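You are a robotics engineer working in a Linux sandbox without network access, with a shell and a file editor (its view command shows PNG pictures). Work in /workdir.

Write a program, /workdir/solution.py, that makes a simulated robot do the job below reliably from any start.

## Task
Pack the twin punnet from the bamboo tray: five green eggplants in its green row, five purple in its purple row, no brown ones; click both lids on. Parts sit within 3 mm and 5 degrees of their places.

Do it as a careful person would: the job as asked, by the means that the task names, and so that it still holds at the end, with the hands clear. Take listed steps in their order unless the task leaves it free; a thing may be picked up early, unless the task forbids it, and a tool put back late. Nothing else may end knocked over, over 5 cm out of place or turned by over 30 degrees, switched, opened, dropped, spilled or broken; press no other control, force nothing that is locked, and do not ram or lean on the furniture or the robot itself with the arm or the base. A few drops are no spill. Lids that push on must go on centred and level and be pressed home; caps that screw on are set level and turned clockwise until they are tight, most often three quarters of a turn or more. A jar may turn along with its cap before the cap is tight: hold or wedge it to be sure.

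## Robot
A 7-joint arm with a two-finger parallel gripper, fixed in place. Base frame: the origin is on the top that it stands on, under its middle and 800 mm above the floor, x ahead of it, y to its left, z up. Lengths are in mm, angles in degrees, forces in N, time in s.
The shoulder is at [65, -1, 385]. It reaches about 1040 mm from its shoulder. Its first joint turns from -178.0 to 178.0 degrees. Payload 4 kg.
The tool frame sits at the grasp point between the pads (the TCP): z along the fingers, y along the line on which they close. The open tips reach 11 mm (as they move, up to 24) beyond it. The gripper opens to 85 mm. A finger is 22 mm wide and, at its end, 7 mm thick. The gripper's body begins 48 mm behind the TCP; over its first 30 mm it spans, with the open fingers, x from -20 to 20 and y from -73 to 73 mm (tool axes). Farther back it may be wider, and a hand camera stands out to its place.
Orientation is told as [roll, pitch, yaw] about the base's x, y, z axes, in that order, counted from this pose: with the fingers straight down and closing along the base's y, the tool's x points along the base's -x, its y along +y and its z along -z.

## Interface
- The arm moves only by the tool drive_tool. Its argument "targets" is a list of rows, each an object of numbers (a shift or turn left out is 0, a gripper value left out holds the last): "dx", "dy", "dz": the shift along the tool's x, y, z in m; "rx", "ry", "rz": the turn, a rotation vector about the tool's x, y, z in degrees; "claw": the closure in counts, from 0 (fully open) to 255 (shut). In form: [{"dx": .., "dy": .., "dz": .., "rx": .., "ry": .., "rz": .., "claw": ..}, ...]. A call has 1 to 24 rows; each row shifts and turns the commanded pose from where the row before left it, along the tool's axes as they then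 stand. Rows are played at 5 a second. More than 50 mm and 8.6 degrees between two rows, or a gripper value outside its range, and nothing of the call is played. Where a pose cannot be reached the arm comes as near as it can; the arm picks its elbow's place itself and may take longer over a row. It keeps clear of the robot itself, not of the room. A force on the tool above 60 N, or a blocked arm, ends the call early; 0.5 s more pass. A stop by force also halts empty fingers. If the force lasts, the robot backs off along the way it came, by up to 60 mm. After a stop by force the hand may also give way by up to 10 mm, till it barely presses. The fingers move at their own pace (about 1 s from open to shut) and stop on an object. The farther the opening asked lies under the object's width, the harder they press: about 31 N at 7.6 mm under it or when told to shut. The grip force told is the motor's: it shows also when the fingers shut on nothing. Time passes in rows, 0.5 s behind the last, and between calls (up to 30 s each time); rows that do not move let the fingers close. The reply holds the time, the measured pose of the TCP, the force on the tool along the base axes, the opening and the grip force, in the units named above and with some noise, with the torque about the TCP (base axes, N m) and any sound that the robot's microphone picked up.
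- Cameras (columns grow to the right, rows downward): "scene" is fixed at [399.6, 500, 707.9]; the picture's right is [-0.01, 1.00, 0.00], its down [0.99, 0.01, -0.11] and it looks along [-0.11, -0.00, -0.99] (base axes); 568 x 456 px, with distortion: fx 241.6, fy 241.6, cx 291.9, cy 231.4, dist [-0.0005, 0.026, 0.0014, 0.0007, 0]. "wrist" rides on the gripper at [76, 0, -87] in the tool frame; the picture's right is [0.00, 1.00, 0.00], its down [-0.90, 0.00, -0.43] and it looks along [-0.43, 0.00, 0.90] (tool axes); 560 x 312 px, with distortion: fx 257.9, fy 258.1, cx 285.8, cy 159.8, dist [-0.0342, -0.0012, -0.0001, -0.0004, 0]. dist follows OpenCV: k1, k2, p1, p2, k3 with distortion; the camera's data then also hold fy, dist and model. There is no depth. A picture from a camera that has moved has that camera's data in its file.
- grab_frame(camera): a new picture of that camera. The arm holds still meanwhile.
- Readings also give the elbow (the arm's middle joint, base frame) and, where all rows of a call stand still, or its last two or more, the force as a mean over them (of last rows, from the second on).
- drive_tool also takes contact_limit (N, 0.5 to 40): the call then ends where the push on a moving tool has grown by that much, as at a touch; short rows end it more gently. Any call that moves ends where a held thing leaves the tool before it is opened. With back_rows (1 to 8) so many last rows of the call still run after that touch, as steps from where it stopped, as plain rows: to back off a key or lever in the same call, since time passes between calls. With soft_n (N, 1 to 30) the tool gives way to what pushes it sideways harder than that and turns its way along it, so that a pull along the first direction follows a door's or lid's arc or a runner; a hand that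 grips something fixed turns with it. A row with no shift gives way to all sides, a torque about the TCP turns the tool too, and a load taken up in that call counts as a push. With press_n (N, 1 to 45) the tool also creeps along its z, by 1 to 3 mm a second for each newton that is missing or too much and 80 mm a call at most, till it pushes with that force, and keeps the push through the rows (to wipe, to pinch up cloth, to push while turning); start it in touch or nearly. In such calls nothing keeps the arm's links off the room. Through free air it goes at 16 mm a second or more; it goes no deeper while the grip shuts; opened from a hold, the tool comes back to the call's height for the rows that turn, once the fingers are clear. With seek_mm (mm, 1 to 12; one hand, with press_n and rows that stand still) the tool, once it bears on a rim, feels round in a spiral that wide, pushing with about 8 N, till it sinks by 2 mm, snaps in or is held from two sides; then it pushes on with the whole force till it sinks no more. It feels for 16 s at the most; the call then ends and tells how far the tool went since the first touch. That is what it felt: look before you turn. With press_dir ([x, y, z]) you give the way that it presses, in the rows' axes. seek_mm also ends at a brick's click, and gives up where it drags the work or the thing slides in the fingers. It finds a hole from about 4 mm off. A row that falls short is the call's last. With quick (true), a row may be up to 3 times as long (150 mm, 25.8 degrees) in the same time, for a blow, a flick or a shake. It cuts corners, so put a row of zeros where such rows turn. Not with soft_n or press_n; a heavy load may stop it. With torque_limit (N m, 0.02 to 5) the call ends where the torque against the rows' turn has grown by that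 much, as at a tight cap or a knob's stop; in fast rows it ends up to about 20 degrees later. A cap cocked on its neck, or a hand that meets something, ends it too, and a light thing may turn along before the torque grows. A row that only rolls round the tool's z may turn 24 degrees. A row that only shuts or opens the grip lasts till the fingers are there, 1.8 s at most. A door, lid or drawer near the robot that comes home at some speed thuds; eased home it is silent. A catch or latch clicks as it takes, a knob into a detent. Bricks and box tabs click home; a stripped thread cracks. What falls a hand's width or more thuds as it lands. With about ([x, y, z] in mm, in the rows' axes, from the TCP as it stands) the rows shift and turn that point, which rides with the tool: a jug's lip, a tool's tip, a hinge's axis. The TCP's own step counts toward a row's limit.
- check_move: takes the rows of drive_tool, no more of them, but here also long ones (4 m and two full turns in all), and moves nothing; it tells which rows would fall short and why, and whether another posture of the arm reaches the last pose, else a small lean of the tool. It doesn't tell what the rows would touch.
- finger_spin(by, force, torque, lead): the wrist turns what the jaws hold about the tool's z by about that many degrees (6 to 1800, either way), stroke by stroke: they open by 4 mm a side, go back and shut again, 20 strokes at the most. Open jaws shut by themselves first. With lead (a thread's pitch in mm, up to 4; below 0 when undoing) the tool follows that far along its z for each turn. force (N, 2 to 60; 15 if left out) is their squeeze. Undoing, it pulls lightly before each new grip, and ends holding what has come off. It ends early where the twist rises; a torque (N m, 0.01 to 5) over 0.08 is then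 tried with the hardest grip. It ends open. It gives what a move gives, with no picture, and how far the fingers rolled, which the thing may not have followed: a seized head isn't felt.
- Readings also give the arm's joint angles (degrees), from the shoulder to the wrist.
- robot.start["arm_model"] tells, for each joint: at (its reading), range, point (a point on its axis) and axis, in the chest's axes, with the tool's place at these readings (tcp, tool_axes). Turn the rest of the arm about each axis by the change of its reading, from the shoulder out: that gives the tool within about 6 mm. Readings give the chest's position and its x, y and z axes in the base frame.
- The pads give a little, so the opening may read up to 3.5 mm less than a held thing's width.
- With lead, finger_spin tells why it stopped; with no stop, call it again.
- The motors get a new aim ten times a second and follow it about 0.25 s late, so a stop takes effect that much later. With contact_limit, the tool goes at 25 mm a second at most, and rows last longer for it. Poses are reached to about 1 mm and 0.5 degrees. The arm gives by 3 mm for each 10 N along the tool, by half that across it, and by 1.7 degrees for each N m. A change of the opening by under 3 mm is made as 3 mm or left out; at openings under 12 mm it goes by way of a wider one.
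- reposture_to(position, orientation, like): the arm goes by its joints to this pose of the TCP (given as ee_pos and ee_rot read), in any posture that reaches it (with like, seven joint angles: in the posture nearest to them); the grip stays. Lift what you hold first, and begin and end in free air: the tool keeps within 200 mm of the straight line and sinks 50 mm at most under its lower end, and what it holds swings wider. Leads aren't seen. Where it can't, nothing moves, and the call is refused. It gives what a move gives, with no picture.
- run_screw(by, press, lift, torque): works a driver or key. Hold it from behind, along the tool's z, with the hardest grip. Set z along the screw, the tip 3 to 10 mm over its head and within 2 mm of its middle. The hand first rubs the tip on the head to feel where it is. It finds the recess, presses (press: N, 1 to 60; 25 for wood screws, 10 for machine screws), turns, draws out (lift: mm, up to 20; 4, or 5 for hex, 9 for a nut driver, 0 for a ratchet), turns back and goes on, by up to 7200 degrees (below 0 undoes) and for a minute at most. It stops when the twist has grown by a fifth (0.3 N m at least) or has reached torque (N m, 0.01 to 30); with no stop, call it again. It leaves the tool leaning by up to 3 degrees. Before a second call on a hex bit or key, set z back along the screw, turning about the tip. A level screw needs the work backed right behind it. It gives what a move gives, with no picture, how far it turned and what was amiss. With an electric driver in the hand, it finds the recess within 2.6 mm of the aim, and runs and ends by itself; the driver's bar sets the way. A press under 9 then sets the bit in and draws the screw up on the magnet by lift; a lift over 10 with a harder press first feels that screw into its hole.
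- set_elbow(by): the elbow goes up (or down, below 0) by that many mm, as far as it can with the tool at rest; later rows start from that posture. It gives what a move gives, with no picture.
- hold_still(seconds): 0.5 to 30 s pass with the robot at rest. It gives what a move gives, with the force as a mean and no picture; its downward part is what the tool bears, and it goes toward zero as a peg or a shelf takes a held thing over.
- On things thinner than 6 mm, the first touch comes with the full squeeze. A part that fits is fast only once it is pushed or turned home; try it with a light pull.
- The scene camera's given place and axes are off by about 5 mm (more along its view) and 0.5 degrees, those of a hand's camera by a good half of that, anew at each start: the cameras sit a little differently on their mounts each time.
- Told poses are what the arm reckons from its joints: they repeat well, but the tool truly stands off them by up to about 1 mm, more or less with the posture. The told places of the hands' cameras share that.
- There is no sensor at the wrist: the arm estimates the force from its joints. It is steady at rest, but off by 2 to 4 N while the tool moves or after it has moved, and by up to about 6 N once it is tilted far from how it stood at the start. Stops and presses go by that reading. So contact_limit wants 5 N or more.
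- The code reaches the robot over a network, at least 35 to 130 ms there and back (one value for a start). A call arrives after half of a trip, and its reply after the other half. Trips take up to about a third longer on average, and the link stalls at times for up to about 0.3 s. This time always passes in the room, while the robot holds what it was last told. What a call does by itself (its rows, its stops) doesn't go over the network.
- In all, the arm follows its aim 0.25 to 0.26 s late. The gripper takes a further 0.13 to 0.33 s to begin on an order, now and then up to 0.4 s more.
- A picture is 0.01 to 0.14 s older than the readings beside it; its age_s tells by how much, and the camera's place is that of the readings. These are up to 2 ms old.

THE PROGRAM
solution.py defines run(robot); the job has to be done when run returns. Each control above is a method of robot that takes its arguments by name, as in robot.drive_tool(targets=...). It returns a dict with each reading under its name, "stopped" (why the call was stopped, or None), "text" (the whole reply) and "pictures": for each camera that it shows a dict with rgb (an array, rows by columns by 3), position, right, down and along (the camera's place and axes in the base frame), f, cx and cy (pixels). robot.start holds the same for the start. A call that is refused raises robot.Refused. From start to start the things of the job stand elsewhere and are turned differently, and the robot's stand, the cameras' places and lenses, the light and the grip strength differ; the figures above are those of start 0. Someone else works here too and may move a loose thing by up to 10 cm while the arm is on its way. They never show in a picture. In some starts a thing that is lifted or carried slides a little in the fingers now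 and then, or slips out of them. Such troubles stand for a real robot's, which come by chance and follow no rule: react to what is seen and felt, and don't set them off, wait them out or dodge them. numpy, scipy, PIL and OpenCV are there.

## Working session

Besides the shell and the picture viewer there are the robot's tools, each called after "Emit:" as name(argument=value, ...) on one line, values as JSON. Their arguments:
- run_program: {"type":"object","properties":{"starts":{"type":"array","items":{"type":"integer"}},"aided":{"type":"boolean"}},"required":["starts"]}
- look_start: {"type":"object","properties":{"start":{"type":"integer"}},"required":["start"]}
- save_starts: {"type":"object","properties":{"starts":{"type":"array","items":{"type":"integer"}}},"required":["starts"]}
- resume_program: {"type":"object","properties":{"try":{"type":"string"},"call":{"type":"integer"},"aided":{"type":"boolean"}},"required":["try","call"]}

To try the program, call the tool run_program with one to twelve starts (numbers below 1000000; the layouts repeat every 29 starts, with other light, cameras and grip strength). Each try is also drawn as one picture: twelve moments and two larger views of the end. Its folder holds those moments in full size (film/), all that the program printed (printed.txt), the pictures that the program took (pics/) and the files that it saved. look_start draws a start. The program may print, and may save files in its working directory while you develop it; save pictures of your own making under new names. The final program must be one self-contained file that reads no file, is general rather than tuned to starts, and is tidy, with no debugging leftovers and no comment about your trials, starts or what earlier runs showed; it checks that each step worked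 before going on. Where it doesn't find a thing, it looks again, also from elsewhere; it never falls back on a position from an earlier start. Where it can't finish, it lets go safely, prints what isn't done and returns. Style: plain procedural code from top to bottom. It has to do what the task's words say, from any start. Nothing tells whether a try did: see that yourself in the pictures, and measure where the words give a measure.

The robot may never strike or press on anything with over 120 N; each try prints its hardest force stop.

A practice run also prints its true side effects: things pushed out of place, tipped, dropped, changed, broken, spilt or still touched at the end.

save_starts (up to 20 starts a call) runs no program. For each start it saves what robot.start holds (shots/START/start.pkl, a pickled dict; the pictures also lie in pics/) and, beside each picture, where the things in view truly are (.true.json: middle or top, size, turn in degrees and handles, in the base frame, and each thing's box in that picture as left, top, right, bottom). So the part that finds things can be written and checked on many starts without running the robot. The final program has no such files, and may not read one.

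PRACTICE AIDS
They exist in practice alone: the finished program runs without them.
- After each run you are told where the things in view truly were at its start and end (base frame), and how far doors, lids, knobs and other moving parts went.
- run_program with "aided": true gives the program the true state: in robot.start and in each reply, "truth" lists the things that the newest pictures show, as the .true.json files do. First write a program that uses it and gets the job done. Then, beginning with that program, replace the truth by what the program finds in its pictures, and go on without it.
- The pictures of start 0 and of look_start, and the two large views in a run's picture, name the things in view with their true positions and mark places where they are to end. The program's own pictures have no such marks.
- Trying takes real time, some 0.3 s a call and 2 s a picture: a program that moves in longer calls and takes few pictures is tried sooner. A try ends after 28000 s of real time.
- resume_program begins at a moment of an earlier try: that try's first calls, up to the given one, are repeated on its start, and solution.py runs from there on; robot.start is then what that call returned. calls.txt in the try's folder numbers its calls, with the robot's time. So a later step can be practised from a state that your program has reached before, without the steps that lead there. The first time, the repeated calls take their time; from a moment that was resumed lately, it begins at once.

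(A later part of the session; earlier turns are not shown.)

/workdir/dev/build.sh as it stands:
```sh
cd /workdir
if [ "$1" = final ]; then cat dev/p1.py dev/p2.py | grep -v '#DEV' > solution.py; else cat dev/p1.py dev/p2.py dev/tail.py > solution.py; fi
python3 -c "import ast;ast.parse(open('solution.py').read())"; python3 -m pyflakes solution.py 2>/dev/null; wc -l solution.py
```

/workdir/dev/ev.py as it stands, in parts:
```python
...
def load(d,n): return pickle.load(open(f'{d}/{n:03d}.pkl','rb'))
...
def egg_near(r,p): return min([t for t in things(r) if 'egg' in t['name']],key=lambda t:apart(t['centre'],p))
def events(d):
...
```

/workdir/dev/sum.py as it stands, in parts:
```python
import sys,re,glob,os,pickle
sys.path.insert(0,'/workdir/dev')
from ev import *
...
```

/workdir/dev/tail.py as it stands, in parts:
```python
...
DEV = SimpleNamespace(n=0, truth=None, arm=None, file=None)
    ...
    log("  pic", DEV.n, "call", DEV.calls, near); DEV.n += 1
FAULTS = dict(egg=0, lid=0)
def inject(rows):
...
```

Emit:
run_program(starts=[111,112,116,117], aided=true)

```text
start 111: the program ran to its end; ended at 397 s after 329 calls; force stops 0; side effects: none; picture: runs/015_start111/film.png
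truly, at the start (base frame, mm): trimmed eggplant middle [488.0, 565.0, 24.0], turned 17.0 degrees; trimmed eggplant middle [453.0, 523.0, 24.0], turned 157.0 degrees; trimmed eggplant middle [418.0, 478.0, 24.0], turned -17.0 degrees; trimmed eggplant middle [500.0, 487.0, 24.0], turned 52.0 degrees; trimmed eggplant middle [463.0, 442.0, 24.0], turned 44.0 degrees; trimmed eggplant middle [585.0, 492.0, 24.0], turned -98.0 degrees; trimmed eggplant middle [546.0, 449.0, 24.0], turned -44.0 degrees; trimmed eggplant middle [509.0, 400.0, 24.0], turned 129.0 degrees; trimmed eggplant middle [589.0, 412.0, 24.0], turned -158.0 degrees; trimmed eggplant middle [553.0, 368.0, 24.0], turned -132.0 degrees; punnet lid middle [294.0, 231.0, 21.0], turned -133.0 degrees; punnet lid middle [217.0, 172.0, 21.0], turned -131.0 degrees; twin punnet middle [379.0, 332.0, 18.0], turned -135.0 degrees; bamboo tray middle [523.0, 466.0, 8.0], turned -129.0 degrees; spoiled eggplant middle [627.0, 456.0, 24.0], turned 179.0 degrees; spoiled eggplant middle [537.0, 531.0, 24.0], turned 150.0 degrees
truly, at the end (base frame, mm): trimmed eggplant middle [342.0, 414.0, 31.0], turned 18.0 degrees; trimmed eggplant middle [357.0, 310.0, 31.0], turned 157.0 degrees; trimmed eggplant middle [461.0, 295.0, 31.0], turned -18.0 degrees; trimmed eggplant middle [328.0, 341.0, 31.0], turned 52.0 degrees; trimmed eggplant middle [432.0, 325.0, 31.0], turned 44.0 degrees; trimmed eggplant middle [298.0, 370.0, 31.0], turned -6.0 degrees; trimmed eggplant middle [401.0, 355.0, 31.0], turned -45.0 degrees; trimmed eggplant middle [416.0, 251.0, 31.0], turned 128.0 degrees; trimmed eggplant middle [372.0, 385.0, 31.0], turned -158.0 degrees; trimmed eggplant middle [388.0, 281.0, 31.0], turned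 -132.0 degrees; punnet lid middle [401.0, 355.0, 39.0], turned -135.0 degrees; punnet lid middle [357.0, 311.0, 39.0], turned -135.0 degrees; twin punnet middle [379.0, 333.0, 18.0], turned -135.0 degrees; bamboo tray middle [523.0, 466.0, 8.0], turned -129.0 degrees; spoiled eggplant middle [537.0, 531.0, 24.0], turned 150.0 degrees; spoiled eggplant middle [627.0, 456.0, 24.0], turned 179.0 degrees

start 112: the program ran to its end; ended at 360 s after 307 calls; force stops 0; side effects: none; picture: runs/015_start112/film.png
truly, at the start (base frame, mm): trimmed eggplant middle [509.0, 579.0, 24.0], turned 10.0 degrees; trimmed eggplant middle [469.0, 541.0, 24.0], turned 150.0 degrees; trimmed eggplant middle [429.0, 501.0, 24.0], turned -25.0 degrees; trimmed eggplant middle [510.0, 499.0, 24.0], turned 44.0 degrees; trimmed eggplant middle [468.0, 459.0, 24.0], turned 36.0 degrees; trimmed eggplant middle [596.0, 493.0, 24.0], turned -105.0 degrees; trimmed eggplant middle [552.0, 456.0, 24.0], turned -52.0 degrees; trimmed eggplant middle [508.0, 412.0, 24.0], turned 122.0 degrees; trimmed eggplant middle [589.0, 413.0, 24.0], turned -165.0 degrees; trimmed eggplant middle [548.0, 374.0, 24.0], turned -139.0 degrees; punnet lid middle [282.0, 254.0, 21.0], turned -133.0 degrees; punnet lid middle [197.0, 159.0, 21.0], turned -109.0 degrees; twin punnet middle [379.0, 332.0, 18.0], turned -135.0 degrees
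truly, at the end (base frame, mm): trimmed eggplant middle [341.0, 415.0, 31.0], turned 93.0 degrees; trimmed eggplant middle [328.0, 342.0, 31.0], turned 149.0 degrees; trimmed eggplant middle [432.0, 325.0, 31.0], turned -25.0 degrees; trimmed eggplant middle [357.0, 312.0, 31.0], turned 44.0 degrees; trimmed eggplant middle [462.0, 295.0, 31.0], turned 36.0 degrees; trimmed eggplant middle [298.0, 371.0, 31.0], turned -13.0 degrees; trimmed eggplant middle [372.0, 385.0, 31.0], turned -52.0 degrees; trimmed eggplant middle [417.0, 251.0, 31.0], turned 121.0 degrees; trimmed eggplant middle [401.0, 356.0, 31.0], turned -165.0 degrees; trimmed eggplant middle [387.0, 281.0, 31.0], turned -139.0 degrees; punnet lid middle [401.0, 355.0, 39.0], turned -135.0 degrees; punnet lid middle [357.0, 311.0, 39.0], turned -135.0 degrees; twin punnet middle [379.0, 333.0, 18.0], turned -135.0 degrees; bamboo tray middle [530.0, 476.0, 8.0], turned -136.0 degrees; spoiled eggplant middle [553.0, 538.0, 24.0], turned 143.0 degrees; spoiled eggplant middle [632.0, 452.0, 24.0], turned 172.0 degrees
truly, parts that move: scale needle turns from -60 (shut) to 410 (open) degrees: -0 at the start, -0 to -0 on the way, -0 at the end

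start 116: the program ran to its end; ended at 370 s after 307 calls; force stops 0; side effects: none; picture: runs/015_start116/film.png
truly, at the start (base frame, mm): trimmed eggplant middle [481.0, 580.0, 24.0], turned 18.0 degrees; trimmed eggplant middle [446.0, 537.0, 24.0], turned 158.0 degrees; trimmed eggplant middle [412.0, 492.0, 24.0], turned -17.0 degrees; trimmed eggplant middle [493.0, 502.0, 24.0], turned 52.0 degrees; trimmed eggplant middle [457.0, 456.0, 24.0], turned 44.0 degrees; trimmed eggplant middle [578.0, 508.0, 24.0], turned -97.0 degrees; trimmed eggplant middle [540.0, 464.0, 24.0], turned -44.0 degrees; trimmed eggplant middle [503.0, 415.0, 24.0], turned 130.0 degrees; trimmed eggplant middle [583.0, 428.0, 24.0], turned -157.0 degrees; trimmed eggplant middle [548.0, 383.0, 24.0], turned -131.0 degrees; punnet lid middle [322.0, 226.0, 21.0], turned -135.0 degrees; punnet lid middle [240.0, 172.0, 21.0], turned -130.0 degrees; scale bowl middle [658.0, -134.0, 212.0], turned -135.0 degrees; dial scale cradle middle [658.0, -134.0, 185.0], slid to -0.0 (shut -2.0, open 16.0); scale needle middle [608.0, -85.0, 94.0], turned to -0.0 degrees (shut -60.0, open 410.0); dial scale middle [657.0, -134.0, 83.0], turned -135.0 degrees
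truly, at the end (base frame, mm): trimmed eggplant middle [341.0, 414.0, 31.0], turned 18.0 degrees; trimmed eggplant middle [358.0, 311.0, 31.0], turned 158.0 degrees; trimmed eggplant middle [462.0, 294.0, 31.0], turned -17.0 degrees; trimmed eggplant middle [327.0, 341.0, 31.0], turned 53.0 degrees; trimmed eggplant middle [431.0, 325.0, 31.0], turned 44.0 degrees; trimmed eggplant middle [297.0, 371.0, 31.0], turned -7.0 degrees; trimmed eggplant middle [401.0, 355.0, 31.0], turned -44.0 degrees; trimmed eggplant middle [418.0, 250.0, 31.0], turned 130.0 degrees; trimmed eggplant middle [372.0, 385.0, 31.0], turned -157.0 degrees; trimmed eggplant middle [387.0, 281.0, 31.0], turned -131.0 degrees; punnet lid middle [401.0, 355.0, 39.0], turned -135.0 degrees; punnet lid middle [357.0, 311.0, 39.0], turned -135.0 degrees; twin punnet middle [379.0, 333.0, 18.0], turned -135.0 degrees; bamboo tray middle [516.0, 481.0, 8.0], turned -128.0 degrees; spoiled eggplant middle [530.0, 546.0, 24.0], turned 151.0 degrees; spoiled eggplant middle [620.0, 472.0, 24.0], turned 180.0 degrees
truly, parts that move: dial scale cradle slides from -2 (shut) to 16 (open) mm: -0 at the start, -0 to -0 on the way, -0 at the end; scale needle turns from -60 (shut) to 410 (open) degrees: -0 at the start, -0 to -0 on the way, -0 at the end

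start 117: the program ran to its end; ended at 374 s after 328 calls; force stops 0; side effects: none; picture: runs/015_start117/film.png
truly, at the start (base frame, mm): trimmed eggplant middle [534.0, 532.0, 24.0], turned 11.0 degrees; trimmed eggplant middle [495.0, 494.0, 24.0], turned 151.0 degrees; trimmed eggplant middle [456.0, 452.0, 24.0], turned -23.0 degrees; trimmed eggplant middle [537.0, 453.0, 24.0], turned 46.0 degrees; trimmed eggplant middle [496.0, 412.0, 24.0], turned 38.0 degrees; trimmed eggplant middle [623.0, 449.0, 24.0], turned -103.0 degrees; trimmed eggplant middle [580.0, 410.0, 24.0], turned -50.0 degrees; trimmed eggplant middle [537.0, 366.0, 24.0], turned 123.0 degrees; trimmed eggplant middle [618.0, 369.0, 24.0], turned -164.0 degrees; trimmed eggplant middle [578.0, 329.0, 24.0], turned -138.0 degrees; punnet lid middle [307.0, 227.0, 21.0], turned -141.0 degrees; punnet lid middle [202.0, 187.0, 21.0], turned -125.0 degrees; twin punnet middle [379.0, 332.0, 18.0], turned -135.0 degrees
truly, at the end (base frame, mm): trimmed eggplant middle [342.0, 414.0, 31.0], turned 11.0 degrees; trimmed eggplant middle [358.0, 311.0, 31.0], turned 151.0 degrees; trimmed eggplant middle [462.0, 295.0, 31.0], turned -24.0 degrees; trimmed eggplant middle [328.0, 341.0, 31.0], turned 46.0 degrees; trimmed eggplant middle [433.0, 325.0, 31.0], turned 38.0 degrees; trimmed eggplant middle [298.0, 371.0, 31.0], turned -8.0 degrees; trimmed eggplant middle [371.0, 385.0, 31.0], turned -50.0 degrees; trimmed eggplant middle [418.0, 251.0, 31.0], turned 123.0 degrees; trimmed eggplant middle [402.0, 356.0, 31.0], turned -163.0 degrees; trimmed eggplant middle [387.0, 281.0, 31.0], turned -137.0 degrees; punnet lid middle [401.0, 355.0, 39.0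], turned -135.0 degrees; punnet lid middle [357.0, 311.0, 39.0], turned -135.0 degrees; twin punnet middle [379.0, 333.0, 18.0], turned -135.0 degrees; bamboo tray middle [558.0, 430.0, 8.0], turned -135.0 degrees; spoiled eggplant middle [579.0, 493.0, 24.0], turned 144.0 degrees; spoiled eggplant middle [660.0, 409.0, 24.0], turned 173.0 degrees
truly, parts that move: scale needle turns from -60 (shut) to 410 (open) degrees: -0 at the start, -0 to -0 on the way, -0 at the end
```

```bash
cd /workdir && python3 dev/sum.py 015; sed -n '/== lid -1/,$p' runs/015_start111/log.txt | grep -v "  move" | cut -c1-170; grep -h "^stalk" runs/015*/log.txt | awk '{print $(NF-1), $NF}' | tr '\n' ';'
```

```text
111 eggs 10 grips 11 !! 0 lids U (-90,20,0) U U held 4 ['snap', 'snap'] left 0  L0/39/0 L0/39/0 E10 1.6 t3 
112 eggs 10 grips 10 !! 1 lids U (-90,15,0) U held 4 ['snap', 'snap'] left 1  L0/39/0 L0/39/0 E10 1.3 t3 
116 eggs 10 grips 10 !! 0 lids U (-90,5,0) U held 4 ['snap', 'snap'] left 0  L0/39/0 L0/39/0 E10 1.3 t3 
117 eggs 10 grips 11 !! 0 lids U (-90,15,0) U held 6 ['snap', 'snap'] left 0  L0/39/0 L0/39/0 E10 2.0 t3 
== lid -1 [216.6 171.7  41. ] (-90, 20, 0)
  pic 81 call 285 [('lid', [217.0, 172.0, 21.0], -131.0, 0)]
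lid rough [ 0.7  0.1 -0.2] [-1.1 -0.4  0.1]
lid seen [0.7 0.1 0. ] [0.  0.  0.1]
  sink 49.79 [222.6 167.2  49.2] 67.90 [ 2.  -0.1 -1.4] 1 
lid gripped [222.6 167.2  50.4] 48.10 3.90
  pic 82 call 289 [('lid', [217.0, 172.0, 21.0], -131.0, 0)]
  sink 49.79 [330.3 230.8  50.2] 48.10 [ 1.9 -2.4  1.5] 1 
  pic 83 call 296 
stickers [[-105.0, -30.0, 39.0]]
== lid -1 [325.4 236.2  41. ] (-90, 0, 0)
  pic 84 call 299 []
  pic 85 call 303 
stickers [[-189.0, 4.0, 39.0]]
== lid -1 [243.  201.2  41. ] (-90, 0, 0)
  pic 86 call 306 [('lid', [243.0, 202.0, 21.0], -136.0, 0)]
lid rough [0.4 0.2 0.3] [ 0.2  0.1 -0.1]
lid seen [0.5 0.  0. ] [ 0.   0.  -0.1]
  sink 51.00 [243.5 201.1  50.5] 68.40 [ 1.4 -1.5 -2.2] 1 
lid gripped [243.4 200.9  51.4] 48.10 3.80
  pic 87 call 310 [('lid', [243.0, 202.0, 21.0], -136.0, 0)]
  pic 88 call 313 [('ant', [357.0, 310.0, 31.0], 157.0, 3), ('lid', [357.0, 311.0, 88.0], -135.0, 0)]
lid held 50 [ 0.7 -0.3 49.8] [-0.   0.2 -0. ] 48.10 3.30
  pic 89 call 315 [('ant', [357.0, 310.0, 31.0], 157.0, 3), ('lid', [357.0, 310.0, 61.0], -135.0, 0)]
lid held 22 [ 0.1 -0.3 23.1] [-0.   0.2 -0.1] 52.50 12.10
  sink 75.00 [357.4 310.5  75. ] 52.80 [ 2.  -0.3 -1.5] 1 
  pic 90 call 317 [('ant', [357.0, 310.0, 31.0], 157.0, 3), ('lid', [357.0, 311.0, 45.0], -135.0, 0)]
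  sink 75.00 [357.4 310.4  74.9] 52.80 [ 2.  -0.3 -1.5] 1 
  pic 91 call 322 [('ant', [357.0, 310.0, 31.0], 157.0, 3), ('lid', [357.0, 311.0, 40.0], -135.0, 0)]
lid on row [0.3 0.  1.8] [ 0.   0.  -0.1]
  ## heard: snap
  sink 67.70 [357.9 311.   83.3] 20.00 [ 1.2 -1.   1.6] 2 stopped in row 10: the force on the tool changed by as much 
  pic 92 call 327 [('ant', [357.0, 310.0, 31.0], 157.0, 3), ('lid', [357.0, 311.0, 39.0], -135.0, 0)]
lid on row [1.  0.2 0.6] [ 0.   0.  -0.1]
  pic 93 call 329 
3.49 0.86;6.00 0.83;3.14 0.86;2.58 0.83;2.71 0.80;3.63 0.84;3.20 0.65;2.84 0.72;3.72 0.76;3.40 0.86;3.14 0.87;1.99 0.85;5.80 0.85;5.98 0.88;1.20 0.75;4.34 0.61;3.18 0.85;2.67 0.82;4.76 0.79;2.52 0.86;3.67 0.87;5.21 0.84;2.57 0.86;2.88 0.84;4.57 0.84;3.00 0.82;2.36 0.68;2.61 0.74;3.75 0.77;2.68 0.87;4.27 0.80;2.56 0.79;5.06 0.83;6.22 0.78;2.50 0.70;4.14 0.74;4.44 0.57;5.51 0.75;4.20 0.74;2.72 0.80;
```

```bash
cd /workdir && grep -B6 -A22 "left the tool" runs/015_start112/log.txt | cut -c1-170; sed -i 's/FAULTS = dict(egg=0, lid=0)/FAULTS = dict(egg=1, lid=1)/' dev/tail.py; sh dev/build.sh
```

```text
lid gripped [282.6 254.1  52. ] 45.50 9.10
  pic 71 call 248 [('lid', [282.0, 254.0, 21.0], -133.0, 0)]
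  move [282.2 254.2 122. ] [ 0.4 -0.1 -0.4] [-0.1  0.1 -0.1] 45.50 [ 0.5 -0.2 -2.8] None
  move [401.  354.4 120. ] [-0.   0.2 -0.2] [-0.1 -0.2  0.1] 45.50 [-1.  -2.1 -0.5] None
  pic 72 call 251 [('ant', [401.0, 355.0, 31.0], -165.0, 3), ('lid', [400.0, 355.0, 88.0], -135.0, 0)]
lid held 50 [ 0.2 -0.  49.9] [-0.2 -0.1 -0.1] 45.50 8.50
  move [401.  354.4  92. ] [-0.5  0.1 -0.2] [0.3 0.1 0.1] 45.90 [ 0.2 -1.1 -1.7] stopped in row 3: the held thing left the tool; the commanded pose is now the measured on
  move [401.  354.4  92. ] [-0.6 -0.  -0.4] [0.4 0.1 0.1] 45.90 [ 0.3 -1.1 -1.6] None
  pic 73 call 254 [('ant', [401.0, 355.0, 31.0], -165.0, 3), ('lid', [401.0, 355.0, 40.0], -135.0, 0)]
lid held 22 [ 0.6  8.9 16.7] [10.4  0.4 -0.1] 45.90 0.10
  move [404.9 350.6  98.2] [0.3 0.2 0.2] [-0.1 -0.   0.1] 45.90 [ 0.7 -1.2 -1.4] None
  pic 74 call 256 [('ant', [401.0, 355.0, 31.0], -165.0, 3), ('lid', [401.0, 355.0, 40.0], -135.0, 0)]
!! lid lost
  move [405.  350.6 125. ] [ 0.3 -0.2  0.1] [-0.1  0.1  0.1] 55.10 [ 0.9 -2.  -2.6] None
  move [400.7 354.7 134. ] [ 0.7 -0.3  0. ] [-0.2  0.  -0.1] 68.00 [ 0.7 -1.1 -1.8] None
  pic 75 call 260 [('ant', [401.0, 355.0, 31.0], -165.0, 3), ('lid', [401.0, 355.0, 40.0], -135.0, 0)]
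lid on row [ 0.5 -0.9  0.9] [0.  0.  0.1]
  move [400.7 354.7  91.7] [ 0.1  0.6 -0.2] [ 0.   0.  -0.2] 20.50 [ 0.9 -0.9  0.2] None
  ## heard: snap
  sink 67.70 [401.2 355.4  83. ] 19.50 [ 1.9 -0.8  1.9] 1 stopped in row 11: the force on the tool changed by as much 
  move [400.8 354.9 100. ] [ 0.  -0.8 -0.9] [-0.  -0.1 -0. ] 19.50 [ 0.3 -0.9 -0.9] None
  move [400.7 354.7 134. ] [-0.3  0.3 -0.8] [-0.1  0.  -0.2] 68.00 [ 1.2 -1.8 -1.9] None
  pic 76 call 265 [('ant', [401.0, 356.0, 31.0], -165.0, 3), ('lid', [401.0, 355.0, 39.0], -135.0, 0)]
lid on row [ 0.7 -0.4 -0.3] [0. 0. 0.]
  move [316.5 154.6 266.4] [-0.9  0.2  0.1] [-0.1 -0.   0. ] 84.80 [-0.7 -0.2  0.3] None
  pic 77 call 267 
stickers [[-253.0, 7.0, 41.0]]
== lid -1 [195.  159.5  41. ] (-90, 15, 0)
  move [199.9 157.8 160.3] [-0.4 -0.2  0.2] [-0.  -0.2  0.1] 68.00 [ 0.7 -0.1 -0.8] None
1091 solution.py
```

Emit:
run_program(starts=[119,120,121,122,123,124], aided=true)

```text
start 119: the program ran to its end; ended at 374 s after 308 calls; force stops 0; side effects: none; picture: runs/016_start119/film.png
truly, at the start (base frame, mm): trimmed eggplant middle [528.0, 597.0, 24.0], turned 19.0 degrees; trimmed eggplant middle [494.0, 554.0, 24.0], turned 159.0 degrees; trimmed eggplant middle [461.0, 508.0, 24.0], turned -15.0 degrees; trimmed eggplant middle [542.0, 519.0, 24.0], turned 54.0 degrees; trimmed eggplant middle [507.0, 473.0, 24.0], turned 46.0 degrees; trimmed eggplant middle [627.0, 528.0, 24.0], turned -96.0 degrees; trimmed eggplant middle [590.0, 483.0, 24.0], turned -42.0 degrees; trimmed eggplant middle [554.0, 433.0, 24.0], turned 131.0 degrees; trimmed eggplant middle [634.0, 448.0, 24.0], turned -156.0 degrees; trimmed eggplant middle [600.0, 402.0, 24.0], turned -130.0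 degrees; punnet lid middle [380.0, 237.0, 21.0], turned -130.0 degrees; punnet lid middle [242.0, 231.0, 21.0], turned -137.0 degrees
truly, at the end (base frame, mm): trimmed eggplant middle [528.0, 597.0, 24.0], turned 19.0 degrees; trimmed eggplant middle [384.0, 274.0, 18.0], turned 148.0 degrees; trimmed eggplant middle [499.0, 328.0, 31.0], turned -14.0 degrees; trimmed eggplant middle [542.0, 519.0, 24.0], turned 54.0 degrees; trimmed eggplant middle [462.0, 361.0, 31.0], turned 49.0 degrees; trimmed eggplant middle [627.0, 528.0, 24.0], turned -96.0 degrees; trimmed eggplant middle [590.0, 483.0, 24.0], turned -42.0 degrees; trimmed eggplant middle [451.0, 287.0, 31.0], turned 132.0 degrees; trimmed eggplant middle [634.0, 448.0, 24.0], turned -156.0 degrees; trimmed eggplant middle [419.0, 323.0, 29.0], turned 125.0 degrees; punnet lid middle [369.0, 224.0, 21.0], turned -128.0 degrees; punnet lid middle [242.0, 231.0, 21.0], turned -137.0 degrees; twin punnet middle [414.0, 369.0, 18.0], turned -135.0 degrees; bamboo tray middle [565.0, 499.0, 8.0], turned -127.0 degrees; spoiled eggplant middle [578.0, 565.0, 24.0], turned 152.0 degrees; spoiled eggplant middle [670.0, 493.0, 24.0], turned -179.0 degrees
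Stopped: an eggplant could not be brought to its cell
Not done: the green row lacks 3 of its eggplants.
Not done: the green row's lid is not clicked on.
Not done: the purple row lacks 4 of its eggplants.
Not done: the purple row's lid is not clicked on.

start 120: the program ran to its end; ended at 627 s after 553 calls; force stops 0; side effects: pn lid1 broken; picture: runs/016_start120/film.png
truly, at the start (base frame, mm): trimmed eggplant middle [504.0, 547.0, 24.0], turned 10.0 degrees; trimmed eggplant middle [464.0, 510.0, 24.0], turned 150.0 degrees; trimmed eggplant middle [424.0, 469.0, 24.0], turned -25.0 degrees; trimmed eggplant middle [506.0, 468.0, 24.0], turned 44.0 degrees; trimmed eggplant middle [464.0, 428.0, 24.0], turned 36.0 degrees; trimmed eggplant middle [591.0, 462.0, 24.0], turned -105.0 degrees; trimmed eggplant middle [547.0, 424.0, 24.0], turned -52.0 degrees; trimmed eggplant middle [503.0, 381.0, 24.0], turned 122.0 degrees; trimmed eggplant middle [584.0, 382.0, 24.0], turned -165.0 degrees; trimmed eggplant middle [544.0, 343.0, 24.0], turned -139.0 degrees; punnet lid middle [273.0, 255.0, 21.0], turned -131.0 degrees; punnet lid middle [219.0, 152.0, 21.0], turned -133.0 degrees
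truly, at the end (base frame, mm): trimmed eggplant middle [342.0, 415.0, 31.0], turned 10.0 degrees; trimmed eggplant middle [360.0, 313.0, 31.0], turned 148.0 degrees; trimmed eggplant middle [432.0, 325.0, 31.0], turned -25.0 degrees; trimmed eggplant middle [330.0, 344.0, 31.0], turned 45.0 degrees; trimmed eggplant middle [462.0, 295.0, 31.0], turned 36.0 degrees; trimmed eggplant middle [301.0, 373.0, 31.0], turned -107.0 degrees; trimmed eggplant middle [371.0, 385.0, 31.0], turned -52.0 degrees; trimmed eggplant middle [394.0, 282.0, 26.0], turned 129.0 degrees; trimmed eggplant middle [401.0, 355.0, 31.0], turned -165.0 degrees; trimmed eggplant middle [419.0, 253.0, 31.0], turned -94.0 degrees; punnet lid middle [314.0, 291.0, 35.0], turned -136.0 degrees; punnet lid middle [305.0, 216.0, 21.0], turned -137.0 degrees; twin punnet middle [379.0, 333.0, 18.0], turned -135.0 degrees; bamboo tray middle [526.0, 444.0, 8.0], turned -136.0 degrees; spoiled eggplant middle [549.0, 507.0, 24.0], turned 143.0 degrees; spoiled eggplant middle [627.0, 420.0, 24.0], turned 172.0 degrees
Stopped: a lid could not be put on
Not done: the green row's lid is not clicked on.
Not done: the purple row's lid is not clicked on.

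start 121: the program ran to its end; ended at 541 s after 458 calls; force stops 0; side effects: none; picture: runs/016_start121/film.png
truly, at the start (base frame, mm): trimmed eggplant middle [534.0, 536.0, 24.0], turned 5.0 degrees; trimmed eggplant middle [491.0, 502.0, 24.0], turned 145.0 degrees; trimmed eggplant middle [447.0, 466.0, 24.0], turned -30.0 degrees; trimmed eggplant middle [528.0, 457.0, 24.0], turned 39.0 degrees; trimmed eggplant middle [483.0, 421.0, 24.0], turned 31.0 degrees; trimmed eggplant middle [613.0, 443.0, 24.0], turned -110.0 degrees; trimmed eggplant middle [566.0, 410.0, 24.0], turned -57.0 degrees; trimmed eggplant middle [519.0, 370.0, 24.0], turned 117.0 degrees; trimmed eggplant middle [599.0, 364.0, 24.0], turned -170.0 degrees; trimmed eggplant middle [555.0, 329.0, 24.0], turned -144.0 degrees; punnet lid middle [291.0, 235.0, 21.0], turned -137.0 degrees; punnet lid middle [204.0, 180.0, 21.0], turned -131.0 degrees; twin punnet middle [379.0, 332.0, 18.0], turned -135.0 degrees
truly, at the end (base frame, mm): trimmed eggplant middle [342.0, 412.0, 31.0], turned 5.0 degrees; trimmed eggplant middle [328.0, 339.0, 31.0], turned 145.0 degrees; trimmed eggplant middle [431.0, 323.0, 31.0], turned -30.0 degrees; trimmed eggplant middle [358.0, 309.0, 31.0], turned 39.0 degrees; trimmed eggplant middle [462.0, 296.0, 31.0], turned 31.0 degrees; trimmed eggplant middle [297.0, 370.0, 31.0], turned -110.0 degrees; trimmed eggplant middle [372.0, 384.0, 31.0], turned -57.0 degrees; trimmed eggplant middle [388.0, 280.0, 31.0], turned 117.0 degrees; trimmed eggplant middle [402.0, 354.0, 31.0], turned -169.0 degrees; trimmed eggplant middle [418.0, 250.0, 31.0], turned -38.0 degrees; punnet lid middle [402.0, 354.0, 39.0],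 turned -135.0 degrees; punnet lid middle [358.0, 311.0, 39.0], turned -135.0 degrees; twin punnet middle [380.0, 332.0, 18.0], turned -135.0 degrees; bamboo tray middle [546.0, 431.0, 8.0], turned -141.0 degrees; spoiled eggplant middle [575.0, 492.0, 24.0], turned 138.0 degrees; spoiled eggplant middle [646.0, 399.0, 24.0], turned 167.0 degrees
truly, parts that move: scale needle turns from -60 (shut) to 410 (open) degrees: -0 at the start, -0 to -0 on the way, -0 at the end

start 122: the program ran to its end; ended at 447 s after 360 calls; force stops 0; side effects: none; picture: runs/016_start122/film.png
truly, at the start (base frame, mm): trimmed eggplant middle [503.0, 592.0, 24.0], turned 7.0 degrees; trimmed eggplant middle [461.0, 556.0, 24.0], turned 147.0 degrees; trimmed eggplant middle [418.0, 518.0, 24.0], turned -27.0 degrees; trimmed eggplant middle [500.0, 512.0, 24.0], turned 42.0 degrees; trimmed eggplant middle [456.0, 474.0, 24.0], turned 34.0 degrees; trimmed eggplant middle [585.0, 503.0, 24.0], turned -108.0 degrees; trimmed eggplant middle [540.0, 467.0, 24.0], turned -54.0 degrees; trimmed eggplant middle [494.0, 425.0, 24.0], turned 119.0 degrees; trimmed eggplant middle [575.0, 423.0, 24.0], turned -168.0 degrees; trimmed eggplant middle [533.0, 385.0, 24.0], turned -142.0 degrees; punnet lid middle [293.0, 235.0, 21.0], turned -134.0 degrees; punnet lid middle [245.0, 107.0, 21.0], turned -139.0 degrees; twin punnet middle [379.0, 332.0, 18.0], turned -135.0 degrees; bamboo tray middle [519.0, 488.0, 8.0], turned -139.0 degrees; spoiled eggplant middle [545.0, 549.0, 24.0], turned 140.0 degrees; spoiled eggplant middle [620.0, 459.0, 24.0], turned 169.0 degrees
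truly, at the end (base frame, mm): trimmed eggplant middle [341.0, 416.0, 31.0], turned 89.0 degrees; trimmed eggplant middle [326.0, 342.0, 31.0], turned 150.0 degrees; trimmed eggplant middle [431.0, 324.0, 31.0], turned -28.0 degrees; trimmed eggplant middle [360.0, 305.0, 31.0], turned 38.0 degrees; trimmed eggplant middle [461.0, 295.0, 31.0], turned 33.0 degrees; trimmed eggplant middle [297.0, 371.0, 31.0], turned -17.0 degrees; trimmed eggplant middle [369.0, 384.0, 31.0], turned -61.0 degrees; trimmed eggplant middle [387.0, 281.0, 31.0], turned 119.0 degrees; trimmed eggplant middle [401.0, 355.0, 31.0], turned -167.0 degrees; trimmed eggplant middle [415.0, 245.0, 31.0], turned -28.0 degrees; punnet lid middle [401.0, 355.0, 39.0], turned -135.0 degrees; punnet lid middle [267.0, 232.0, 21.0], turned 41.0 degrees; twin punnet middle [379.0, 333.0, 18.0], turned -135.0 degrees; spoiled eggplant middle [620.0, 459.0, 24.0], turned 169.0 degrees; bamboo tray middle [519.0, 488.0, 8.0], turned -139.0 degrees; spoiled eggplant middle [545.0, 549.0, 24.0], turned 140.0 degrees
truly, parts that move: scale needle turns from -60 (shut) to 410 (open) degrees: -0 at the start, -0 to -0 on the way, -0 at the end; dial scale cradle slides from -2 (shut) to 16 (open) mm: -0 at the start, -0 to -0 on the way, -0 at the end
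Stopped: no lid was found
Not done: the purple row's lid is not clicked on.

start 123: the program ran to its end; ended at 526 s after 418 calls; force stops 1, the hardest at 60 N; side effects: pn lid1 broken; picture: runs/016_start123/film.png
truly, at the start (base frame, mm): trimmed eggplant middle [407.0, 520.0, 24.0], turned 14.0 degrees; trimmed eggplant middle [369.0, 480.0, 24.0], turned 153.0 degrees; trimmed eggplant middle [332.0, 438.0, 24.0], turned -21.0 degrees; trimmed eggplant middle [414.0, 441.0, 24.0], turned 48.0 degrees; trimmed eggplant middle [374.0, 399.0, 24.0], turned 40.0 degrees; trimmed eggplant middle [499.0, 441.0, 24.0], turned -101.0 degrees; trimmed eggplant middle [458.0, 400.0, 24.0], turned -48.0 degrees; trimmed eggplant middle [417.0, 354.0, 24.0], turned 126.0 degrees; trimmed eggplant middle [498.0, 361.0, 24.0], turned -161.0 degrees; trimmed eggplant middle [459.0, 319.0, 24.0], turned -135.0 degrees; punnet lid middle [270.0, 126.0, 21.0], turned -139.0 degrees; punnet lid middle [211.0, 56.0, 21.0], turned -130.0 degrees
truly, at the end (base frame, mm): trimmed eggplant middle [271.0, 343.0, 31.0], turned 13.0 degrees; trimmed eggplant middle [286.0, 241.0, 31.0], turned 152.0 degrees; trimmed eggplant middle [390.0, 223.0, 31.0], turned -21.0 degrees; trimmed eggplant middle [257.0, 270.0, 31.0], turned 48.0 degrees; trimmed eggplant middle [361.0, 255.0, 31.0], turned 40.0 degrees; trimmed eggplant middle [226.0, 300.0, 31.0], turned -102.0 degrees; trimmed eggplant middle [301.0, 314.0, 31.0], turned -48.0 degrees; trimmed eggplant middle [347.0, 180.0, 31.0], turned 126.0 degrees; trimmed eggplant middle [330.0, 284.0, 31.0], turned -161.0 degrees; trimmed eggplant middle [316.0, 210.0, 31.0], turned -135.0 degrees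; punnet lid middle [249.0, 187.0, 21.0], turned 45.0 degrees; punnet lid middle [159.0, 92.0, 21.0], turned -136.0 degrees; twin punnet middle [308.0, 262.0, 18.0], turned -135.0 degrees; scale needle middle [538.0, -156.0, 94.0], turned to -0.0 degrees (shut -60.0, open 410.0)
truly, parts that move: scale needle turns from -60 (shut) to 410 (open) degrees: -0 at the start, -0 to -0 on the way, -0 at the end
Stopped: a lid could not be put on
Not done: the green row's lid is not clicked on.
Not done: the purple row's lid is not clicked on.

start 124: the program ran to its end; ended at 310 s after 273 calls; force stops 0; side effects: none; picture: runs/016_start124/film.png
truly, at the start (base frame, mm): trimmed eggplant middle [810.0, 99.0, 24.0], turned -40.0 degrees; trimmed eggplant middle [756.0, 106.0, 24.0], turned 100.0 degrees; trimmed eggplant middle [699.0, 110.0, 24.0], turned -74.0 degrees; trimmed eggplant middle [751.0, 47.0, 24.0], turned -5.0 degrees; trimmed eggplant middle [693.0, 53.0, 24.0], turned -14.0 degrees; trimmed eggplant middle [801.0, -22.0, 24.0], turned -155.0 degrees; trimmed eggplant middle [744.0, -13.0, 24.0], turned -101.0 degrees; trimmed eggplant middle [683.0, -8.0, 24.0], turned 72.0 degrees; trimmed eggplant middle [736.0, -69.0, 24.0], turned 145.0 degrees; trimmed eggplant middle [680.0, -63.0, 24.0], turned 171.0 degrees; punnet lid middle [434.0, 15.0, 21.0], turned 179.0 degrees; punnet lid middle [303.0, 42.0, 21.0], turned 154.0 degrees; scale bowl middle [420.0, -510.0, 212.0], turned -180.0 degrees; dial scale cradle middle [420.0, -510.0, 185.0], slid to -0.0 (shut -2.0, open 16.0); scale needle middle [420.0, -440.0, 94.0], turned to -0.0 degrees (shut -60.0, open 410.0); dial scale middle [420.0, -509.0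, 83.0], turned -180.0 degrees
truly, at the end (base frame, mm): trimmed eggplant middle [584.0, 103.0, 31.0], turned 43.0 degrees; trimmed eggplant middle [522.0, 60.0, 31.0], turned 100.0 degrees; trimmed eggplant middle [583.0, -25.0, 31.0], turned -75.0 degrees; trimmed eggplant middle [523.0, 17.0, 31.0], turned -5.0 degrees; trimmed eggplant middle [585.0, -67.0, 31.0], turned -14.0 degrees; trimmed eggplant middle [525.0, 104.0, 26.0], turned -29.0 degrees; trimmed eggplant middle [583.0, 60.0, 31.0], turned -101.0 degrees; trimmed eggplant middle [522.0, -24.0, 31.0], turned 71.0 degrees; trimmed eggplant middle [585.0, 19.0, 31.0], turned 145.0 degrees; trimmed eggplant middle [522.0, -67.0, 31.0], turned 171.0 degrees; punnet lid middle [434.0, 15.0, 21.0], turned 179.0 degrees; punnet lid middle [303.0, 42.0, 21.0], turned 154.0 degrees; scale bowl middle [420.0, -510.0, 212.0], turned -180.0 degrees; dial scale cradle middle [420.0, -510.0, 185.0], slid to -0.0 (shut -2.0, open 16.0); scale needle middle [420.0, -440.0, 94.0], turned to -0.0 degrees (shut -60.0, open 410.0); dial scale middle [420.0, -509.0, 83.0], turned -180.0 degrees
truly, parts that move: dial scale cradle slides from -2 (shut) to 16 (open) mm: -0 at the start, -0 to -0 on the way, -0 at the end; scale needle turns from -60 (shut) to 410 (open) degrees: -0 at the start, -0 to -0 on the way, -0 at the end; top left drawer unit drawer slides from 0 (shut) to 393 (open) mm: 0 at the start, 0 to 0 on the way, 0 at the end
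Stopped: no more eggplants of the right colour were found
Not done: the green row's lid is not clicked on.
Not done: the purple row lacks 1 of its eggplants.
Not done: the purple row's lid is not clicked on.
```

```bash
cd /workdir && cat > dev/t8.py <<'E'
import sys;sys.path.insert(0,'/workdir/dev')
from ev import *
for d in sorted(glob.glob('/workdir/runs/01[3-9]_start*')):
    o='';g=None
    for tag,n,l in events(d):
        r=load(d,n);p,R=r['ee']
        try:
          if tag=='grip': t=egg_near(r,p);g=(t['centre']-p)@R
          if tag=='held':
            t=egg_near(r,p);h=(t['centre']-p)@R
            if np.linalg.norm(h-g)>1.7: o+=f" {g.round()}{(h-g).round().astype(int)}t{t['tilt']}"
        except Exception: pass
    if o: print(d[-12:],o.replace('. ',' '))
E
python3 dev/t8.py; python3 dev/sum.py 016; for s in 120 123; do echo = $s; sed -n '/== lid/,$p' runs/016_start$s/log.txt | grep -E "==|gripped|!!|##|sink|left|on row|lid seen" | cut -c1-130 | head -34; done
```

```text
014_start111  [-1 -0 20.][0 1 3]t1
014_start114  [-1 -0 20.][0 0 2]t2
015_start111  [-0  0 20.][ 0 -1  2]t8
016_start119  [ 1 -1 20.][ 0  2 14]t92
016_start122  [ 1  0 20.][0 0 3]t2
016_start124  [ 1 -1 20.][0 0 2]t4
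119 eggs 15 grips 8 !! 14 lids  held 0 [] left 0  L125/21/0 L190/21/0 E4 6.7 t99 Stopped: an eggplant could not be brought to its cell|Not done: the green row lacks 3 of its eggplan
120 eggs 11 grips 22 !! 6 lids U (-90,20,0) U (-90,5,0) (-270,0,0) (-90,10,0) (-90,0,25) (-90,0,-25) (-270,5,0) U (-90,15,0) (-90,5,25) held 0 ['crack'] left 0  L48/35/51 L108/21/0 E10 6.9 t131 Stopped: a lid could not be put on|Not done: the green row's lid is not clicked on.|Not done: the pu
121 eggs 11 grips 20 !! 11 lids U U (-90,20,0) U held 4 ['snap', 'snap'] left 0  L0/39/0 L1/39/0 E10 2.2 t12 
122 eggs 11 grips 12 !! 5 lids U (-90,20,0) U U held 2 ['snap'] left 0  L0/39/0 L120/21/180 E10 6.7 t19 Stopped: no lid was found|Not done: the purple row's lid is not clicked on.
123 eggs 10 grips 11 !! 4 lids (-90,5,0) U (-90,25,0) (-90,20,0) (-90,25,0) (-90,30,0) (-90,35,0) (-90,35,0) (-90,40,0) (-90,35,0) (-90,40,0) (-90,45,0) held 0 ['crack'] left 0  L65/21/180 L195/21/0 E10 1.6 t3 Stopped: a lid could not be put on|Not done: the green row's lid is not clicked on.|Not done: the pu
124 eggs 11 grips 11 !! 4 lids  held 0 [] left 0  Stopped: no more eggplants of the right colour were found|Not done: the green row's lid is not click
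= 120
== lid 1 [273.3 254.4  41. ] (-90, 0, 0)
lid seen [ 0.4 -0.1  0. ] [0.  0.  0.2]
  sink 51.00 [273.6 253.7  50.1] 68.50 [-0.4 -1.2  2.8] 0 
lid gripped [273.9 254.1  51.5] 47.60 4.90
!! injected lid 0 10
!! lid lost
lid on row None
== lid 1 [219.2 151.1  41. ] (-90, 20, 0)
lid seen [0.5 0.1 0. ] [0.  0.  0.2]
  sink 49.79 [224.2 147.   50.2] 68.50 [ 0.6 -0.8  2.2] 0 
lid gripped [224.2 147.   50.5] 47.60 4.80
  ## heard: crack
== lid 1 [301.8 282.4  41. ] (-90, 0, 0)
== lid 1 [302. 282.  41.] (-90, 5, 0)
== lid 1 [301.9 282.1  41. ] (-270, 0, 0)
== lid 1 [302.2 282.3  41. ] (-90, 10, 0)
== lid 1 [302.  282.2  41. ] (-90, 0, 25)
== lid 1 [301.9 282.4  41. ] (-90, 0, -25)
== lid 1 [301.7 282.5  41. ] (-270, 5, 0)
== lid 1 [301.9 282.3  41. ] (-90, 0, 0)
== lid 1 [301.8 282.1  41. ] (-90, 15, 0)
== lid 1 [301.9 282.2  41. ] (-90, 5, 25)
= 123
== lid 1 [269.5 125.6  41. ] (-90, 5, 0)
lid seen [ 0.5 -0.   0. ] [ 0.  0. -0.]
  sink 50.92 [271.6 124.6  50.4] 68.20 [0.3 0.5 2.5] 0 
lid gripped [271.5 124.5  51.2] 48.60 6.30
  sink 50.92 [256.2 164.2  51.5] 47.60 [-0.2 -0.1  1.5] 0 
== lid 1 [253.6 165.9  41. ] (-90, 0, 0)
lid seen [ 1.4 -0.   0. ] [ 0.   0.  -0.1]
  sink 51.00 [254.9 165.9  50.4] 67.90 [0.8 1.2 1.3] 0 
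lid gripped [254.6 165.8  51.3] 47.60 3.80
!! injected lid 0 8
!! lid lost
lid on row None
== lid 1 [204.1  46.7  41. ] (-90, 25, 0)
lid seen [ 0.5 -0.   0. ] [ 0.  0. -0.]
  sink 49.13 [211.9  42.1  50.5] 68.90 [ 1.7 -1.5  5. ] 0 
lid gripped [212.6  40.9  51.6] 47.60 5.60
== lid 1 [229.3 122.6  41. ] (-90, 20, 0)
lid seen [0.4 0.3 1.4] [-0.3  9.  -0.2]
  sink 51.14 [235.  119.3  51.1] 67.90 [1.4 0.2 0.8] 0 
lid gripped [235.2 119.7  52.3] 49.30 7.40
  ## heard: crack
== lid 1 [209.9 116.4  41. ] (-90, 25, 0)
lid seen [0.7 0.1 1.1] [ 1.  26.5  0.3]
  sink 49.25 [218.6 112.8  51.1] 67.90 [-1.4  0.   5.6] 0 
lid gripped [219.8 113.3  49.5] 47.20 4.00
== lid 1 [204.8 112.5  41. ] (-90, 30, 0)
lid seen [0.9 0.1 0.7] [ 3.3 26.4  1.4]
  sink 47.62 [215.7 107.8  47.9] 67.90 [0.2 0.  3.3] 0 
lid gripped [216.3 107.5  48.4] 47.90 3.60
== lid 1 [200.4 109.2  41. ] (-90, 35, 0)
lid seen [0.7 0.1 0.5] [ 5.5 26.4  2.1]
  sink 46.04 [211.9 103.5  52.3] 55.30 [0.4 0.7 3.4] 0 stopped in row 9: the force on the tool changed by as much a
  sink 52.80 [212.3 103.6  52.9] 55.30 [0.  0.7 2.4] 0 
lid gripped [211.6 103.4  52.1] 46.50 0.10
```

```bash
cd /workdir && for d in runs/01[3-6]_start*; do echo -n "${d##*/}: "; grep -A2 "^lid gripped" $d/log.txt | grep -v -e "^--" -e "pic " | sed -E 's/lid gripped \[.*\] /G/; s/  move \[[^]]*\] \[[^]]*\] \[[^]]*\] ([0-9.]*).*/>\1;/' | sed 's/0 / /; s/0$//; s/0;/;/' | tr '\n' ' ' | cut -c1-130; echo; done | grep G
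```

```text
013_start101: G48.3 3.4 >48.3; 
013_start102: G48.7 3.0 >48.5; G48.5 3.4 >48.5; G48.7 3.1 >48.5; 
013_start103: G48.5 2.9 >48.5; G48.5 3.6 >48.5; G48.5 3.7 >48.5; 
013_start104: G48.4 3.5 >48.4; G48.4 2.6 >48.4; G48.4 3.4 >48.4; 
013_start105: G48.3 3.3 >48.3; G49.9 9.2 >48.3; G48.3 4.0 >48.0; 
013_start106: G48.5 3.6 >48.5; G48.5 3.1 >48.5; G48.5 2.9 >48.5; 
013_start107: G49.0 3.4 >49.0; G49.0 3.3 >48.2; G49.0 2.8 >49.0; 
013_start108: G48.4 2.4 >48.4; 
013_start13: G46.8 5.4 >46.8; G46.8 7.2 >46.4; 
013_start2: G48.3 3.2 >48.3; G48.3 3.3 >48.3; G48.3 3.1 >48.3; 
014_start101: G48.3 3.1 >48.3; G48.3 3.9 >48.3; G48.3 3.8 >48.3; 
014_start108: G48.8 3.0 >48.4; G48.4 2.9 >48.4; G48.8 3.1 >48.4; 
014_start109: G50.5 2.0 >47.5; G46.5 6.5 >46.5; G47.2 4.5 >47.2; 
014_start110: G48.8 2.4 >48.8; G48.8 3.2 >48.3; G48.8 3.2 >48.8; 
014_start111: G48.7 2.9 >48.4; G48.7 2.9 >48.4; G48.7 2.7 >48.7; 
014_start112: G48.5 3.7 >48.5; G48.5 3.7 >48.5; G48.5 3.4 >48.5; 
014_start113: G47.9 4.5 >47.5; G48.5 3.1 >48.5; G48.5 3.4 >48.5; 
014_start114: G48.4 3.4 >48.4; G48.4 4.1 >48.0; G47.5 4.0 >47.5; 
014_start115: G48.3 3.6 >48.3; G48.3 3.1 >48.3; G48.3 4.1 >48.0; 
014_start117: G48.3 3.1 >48.3; G48.3 3.8 >48.3; G48.3 3.8 >48.3; G46.7 5.7 >46.7; G48.3 3.0 >48.3; G48.3 3.7 >48.3; G48.3 3.6 >48.0; G48.3 3.6 >
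014_start118: G48.4 3.3 >48.4; G48.4 3.6 >48.0; G50.8 3.1 >47.6; 
015_start111: G48.1 3.4 >48.1; G48.1 3.9 >48.1; G48.1 3.8 >48.1; 
015_start112: G45.5 9.1 >45.5; G47.5 4.4 >47.2; G45.9 9.0 >45.9; 
015_start116: G48.0 3.8 >48.0; G48.0 3.6 >48.0; G48.4 3.4 >48.0; 
015_start117: G49.6 3.5 >45.4; G47.7 5.3 >47.4; G46.7 6.0 >46.7; 
016_start120: G47.6 4.9 >47.6; G47.6 4.8 >47.6; 
016_start121: G47.7 4.4 >47.7; G52.8 23.0 >52.8; G47.7 4.5 >47.7; G48.1 4.4 >48.1; 
016_start122: G48.1 4.2 >47.7; G48.1 4.8 >47.7; G48.1 4.8 >48.1; 
016_start123: G48.6 6.3 >47.6; G47.6 3.8 >47.6; G47.6 5.6 >47.2; G49.3 7.4 >49.3; G47.2 4.0 >68.2; G47.9 3.6 >68.2; G46.5 0.1 >55.3; G46.5 0.5 >
```

```bash
cd /workdir && sed -n 243,249p runs/015_start112/calls.txt | cut -c1-200; cat dev/p1.py dev/p2.py dev/tail.py > solution.py; cat >> solution.py <<'E'

def run(robot):
    DEV.file = open("log.txt", "w"); DEV.seen = dict(egg=0, lid=0); DEV.plan = dict(egg=[], lid=[])
    def d(rows):
        r = robot.drive_tool(targets=rows); return f"{r['width']:.1f}/{r['grip_force']:.1f}@{r['clock']:.1f}"
    c = claw_for
    methods = dict(A=lambda a: [{"claw": c(a)}] * 2, B=lambda a: [{"claw": c(a)}], C=lambda a: [{"claw": c(a)}, {}, {}, {}],
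                   D=lambda a: [{"claw": c(a + 6.6)}, {"claw": c(a + 3.3)}, {"claw": c(a)}, {}])
    for name, m in methods.items():
        out = []
        for i in range(9):
            d([{"claw": c(62)}, {}])
            first = d(m(47))
            out.append(first.split("@")[0] + ">" + d([{}, {}]).split("@")[0])
        print(name, *out)
    d([{"claw": c(62)}, {}])
    print("empty", d([{"dz": -0.03}]), d([{"claw": c(47)}, {}]), d([{}]))
E
```

```text
243 281.1 s drive_tool
244 281.2 s grab_frame
245 282.8 s drive_tool
246 285.1 s drive_tool
247 286.9 s drive_tool
248 286.9 s grab_frame
249 288.8 s drive_tool
```

Emit:
resume_program(try="015_start112", call=246)

```text
start 112: the program ran to its end; ended at 450 s after 112 calls; force stops 0; side effects: none; picture: runs/017_start112/film.png
truly, at the start (base frame, mm): trimmed eggplant middle [509.0, 579.0, 24.0], turned 10.0 degrees; trimmed eggplant middle [469.0, 541.0, 24.0], turned 150.0 degrees; trimmed eggplant middle [429.0, 501.0, 24.0], turned -25.0 degrees; trimmed eggplant middle [510.0, 499.0, 24.0], turned 44.0 degrees; trimmed eggplant middle [468.0, 459.0, 24.0], turned 36.0 degrees; trimmed eggplant middle [596.0, 493.0, 24.0], turned -105.0 degrees; trimmed eggplant middle [552.0, 456.0, 24.0], turned -52.0 degrees; trimmed eggplant middle [508.0, 412.0, 24.0], turned 122.0 degrees; trimmed eggplant middle [589.0, 413.0, 24.0], turned -165.0 degrees; trimmed eggplant middle [548.0, 374.0, 24.0], turned -139.0 degrees; punnet lid middle [282.0, 254.0, 21.0], turned -133.0 degrees; punnet lid middle [197.0, 159.0, 21.0], turned -109.0 degrees; twin punnet middle [379.0, 332.0, 18.0], turned -135.0 degrees
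truly, at the end (base frame, mm): trimmed eggplant middle [340.0, 415.0, 31.0], turned 93.0 degrees; trimmed eggplant middle [328.0, 342.0, 31.0], turned 149.0 degrees; trimmed eggplant middle [431.0, 325.0, 31.0], turned -25.0 degrees; trimmed eggplant middle [356.0, 311.0, 31.0], turned 44.0 degrees; trimmed eggplant middle [462.0, 295.0, 31.0], turned 36.0 degrees; trimmed eggplant middle [297.0, 371.0, 31.0], turned -13.0 degrees; trimmed eggplant middle [371.0, 385.0, 31.0], turned -52.0 degrees; trimmed eggplant middle [417.0, 251.0, 31.0], turned 121.0 degrees; trimmed eggplant middle [401.0, 355.0, 31.0], turned -165.0 degrees; trimmed eggplant middle [386.0, 281.0, 31.0], turned -139.0 degrees; punnet lid middle [279.0, 255.0, 21.0], turned -133.0 degrees; punnet lid middle [197.0, 159.0, 21.0], turned -109.0 degrees; twin punnet middle [379.0, 333.0, 18.0], turned -135.0 degrees; bamboo tray middle [530.0, 476.0, 8.0], turned -136.0 degrees; spoiled eggplant middle [553.0, 538.0, 24.0], turned 143.0 degrees; spoiled eggplant middle [632.0, 452.0, 24.0], turned 172.0 degrees
truly, parts that move: scale needle turns from -60 (shut) to 410 (open) degrees: -0 at the start, -0 to -0 on the way, -0 at the end
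A 49.2/2.7>47.2/4.2 49.5/2.3>49.5/2.9 47.9/4.1>47.9/4.0 47.5/4.5>47.5/4.2 47.5/6.3>47.2/4.1 50.5/1.6>56.4/0.0 45.9/6.9>45.9/7.2 45.9/7.6>45.9/7.8 50.2/7.3>46.9/5.6
B 46.5/6.3>46.5/6.6 54.1/0.1>47.9/3.5 50.5/1.8>51.2/0.9 48.8/10.9>49.2/5.0 50.2/8.5>54.5/1.7 47.9/4.0>47.9/4.1 50.5/1.6>46.9/4.8 47.9/4.0>47.9/3.6 50.5/8.1>50.8/5.6
C 46.9/5.6>46.9/6.1 47.5/4.3>47.5/3.7 47.9/4.0>47.9/4.1 50.2/9.1>47.9/0.2 50.8/6.4>47.5/3.5 49.5/2.2>50.5/8.2 50.8/2.7>56.1/0.0 47.2/4.9>47.2/4.2 50.5/7.2>50.2/8.0
D 45.9/6.9>45.9/6.7 48.8/11.5>47.5/3.4 47.2/5.1>47.2/5.3 50.5/1.6>51.2/0.8 50.2/2.0>46.9/5.7 46.5/6.8>46.5/6.9 49.5/12.6>53.1/1.1 46.9/6.2>46.5/5.9 45.9/7.4>45.9/7.1
empty 61.7/0.0@447.6 46.9/0.1@449.1 46.9/0.0@449.9
```

```bash
cd /workdir && cat dev/p1.py dev/p2.py dev/tail.py > solution.py; cat >> solution.py <<'E'

def run(robot):
    def d(rows):
        r = robot.drive_tool(targets=rows); return r['width'], r['grip_force']
    c = claw_for
    for ask in (51, 50, 49, 48, 46.5, 45, 43.5):
        out = []
        for i in range(6):
            d([{"claw": c(62)}, {}])
            seq = [d([{"claw": c(ask)}] * 2)] + [d([{}]) for _ in range(9)]
            w = np.array(seq)[:, 0]
            k = max([0] + [j + 1 for j in range(10) if abs(w[j] - w[-1]) > 0.45])
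            out.append(f"{k}:{w[-1]:.1f}/{seq[-1][1]:.1f}")
        print(ask, *out)
    d([{"claw": c(62)}, {}])
E
```

```text
(no output)
```

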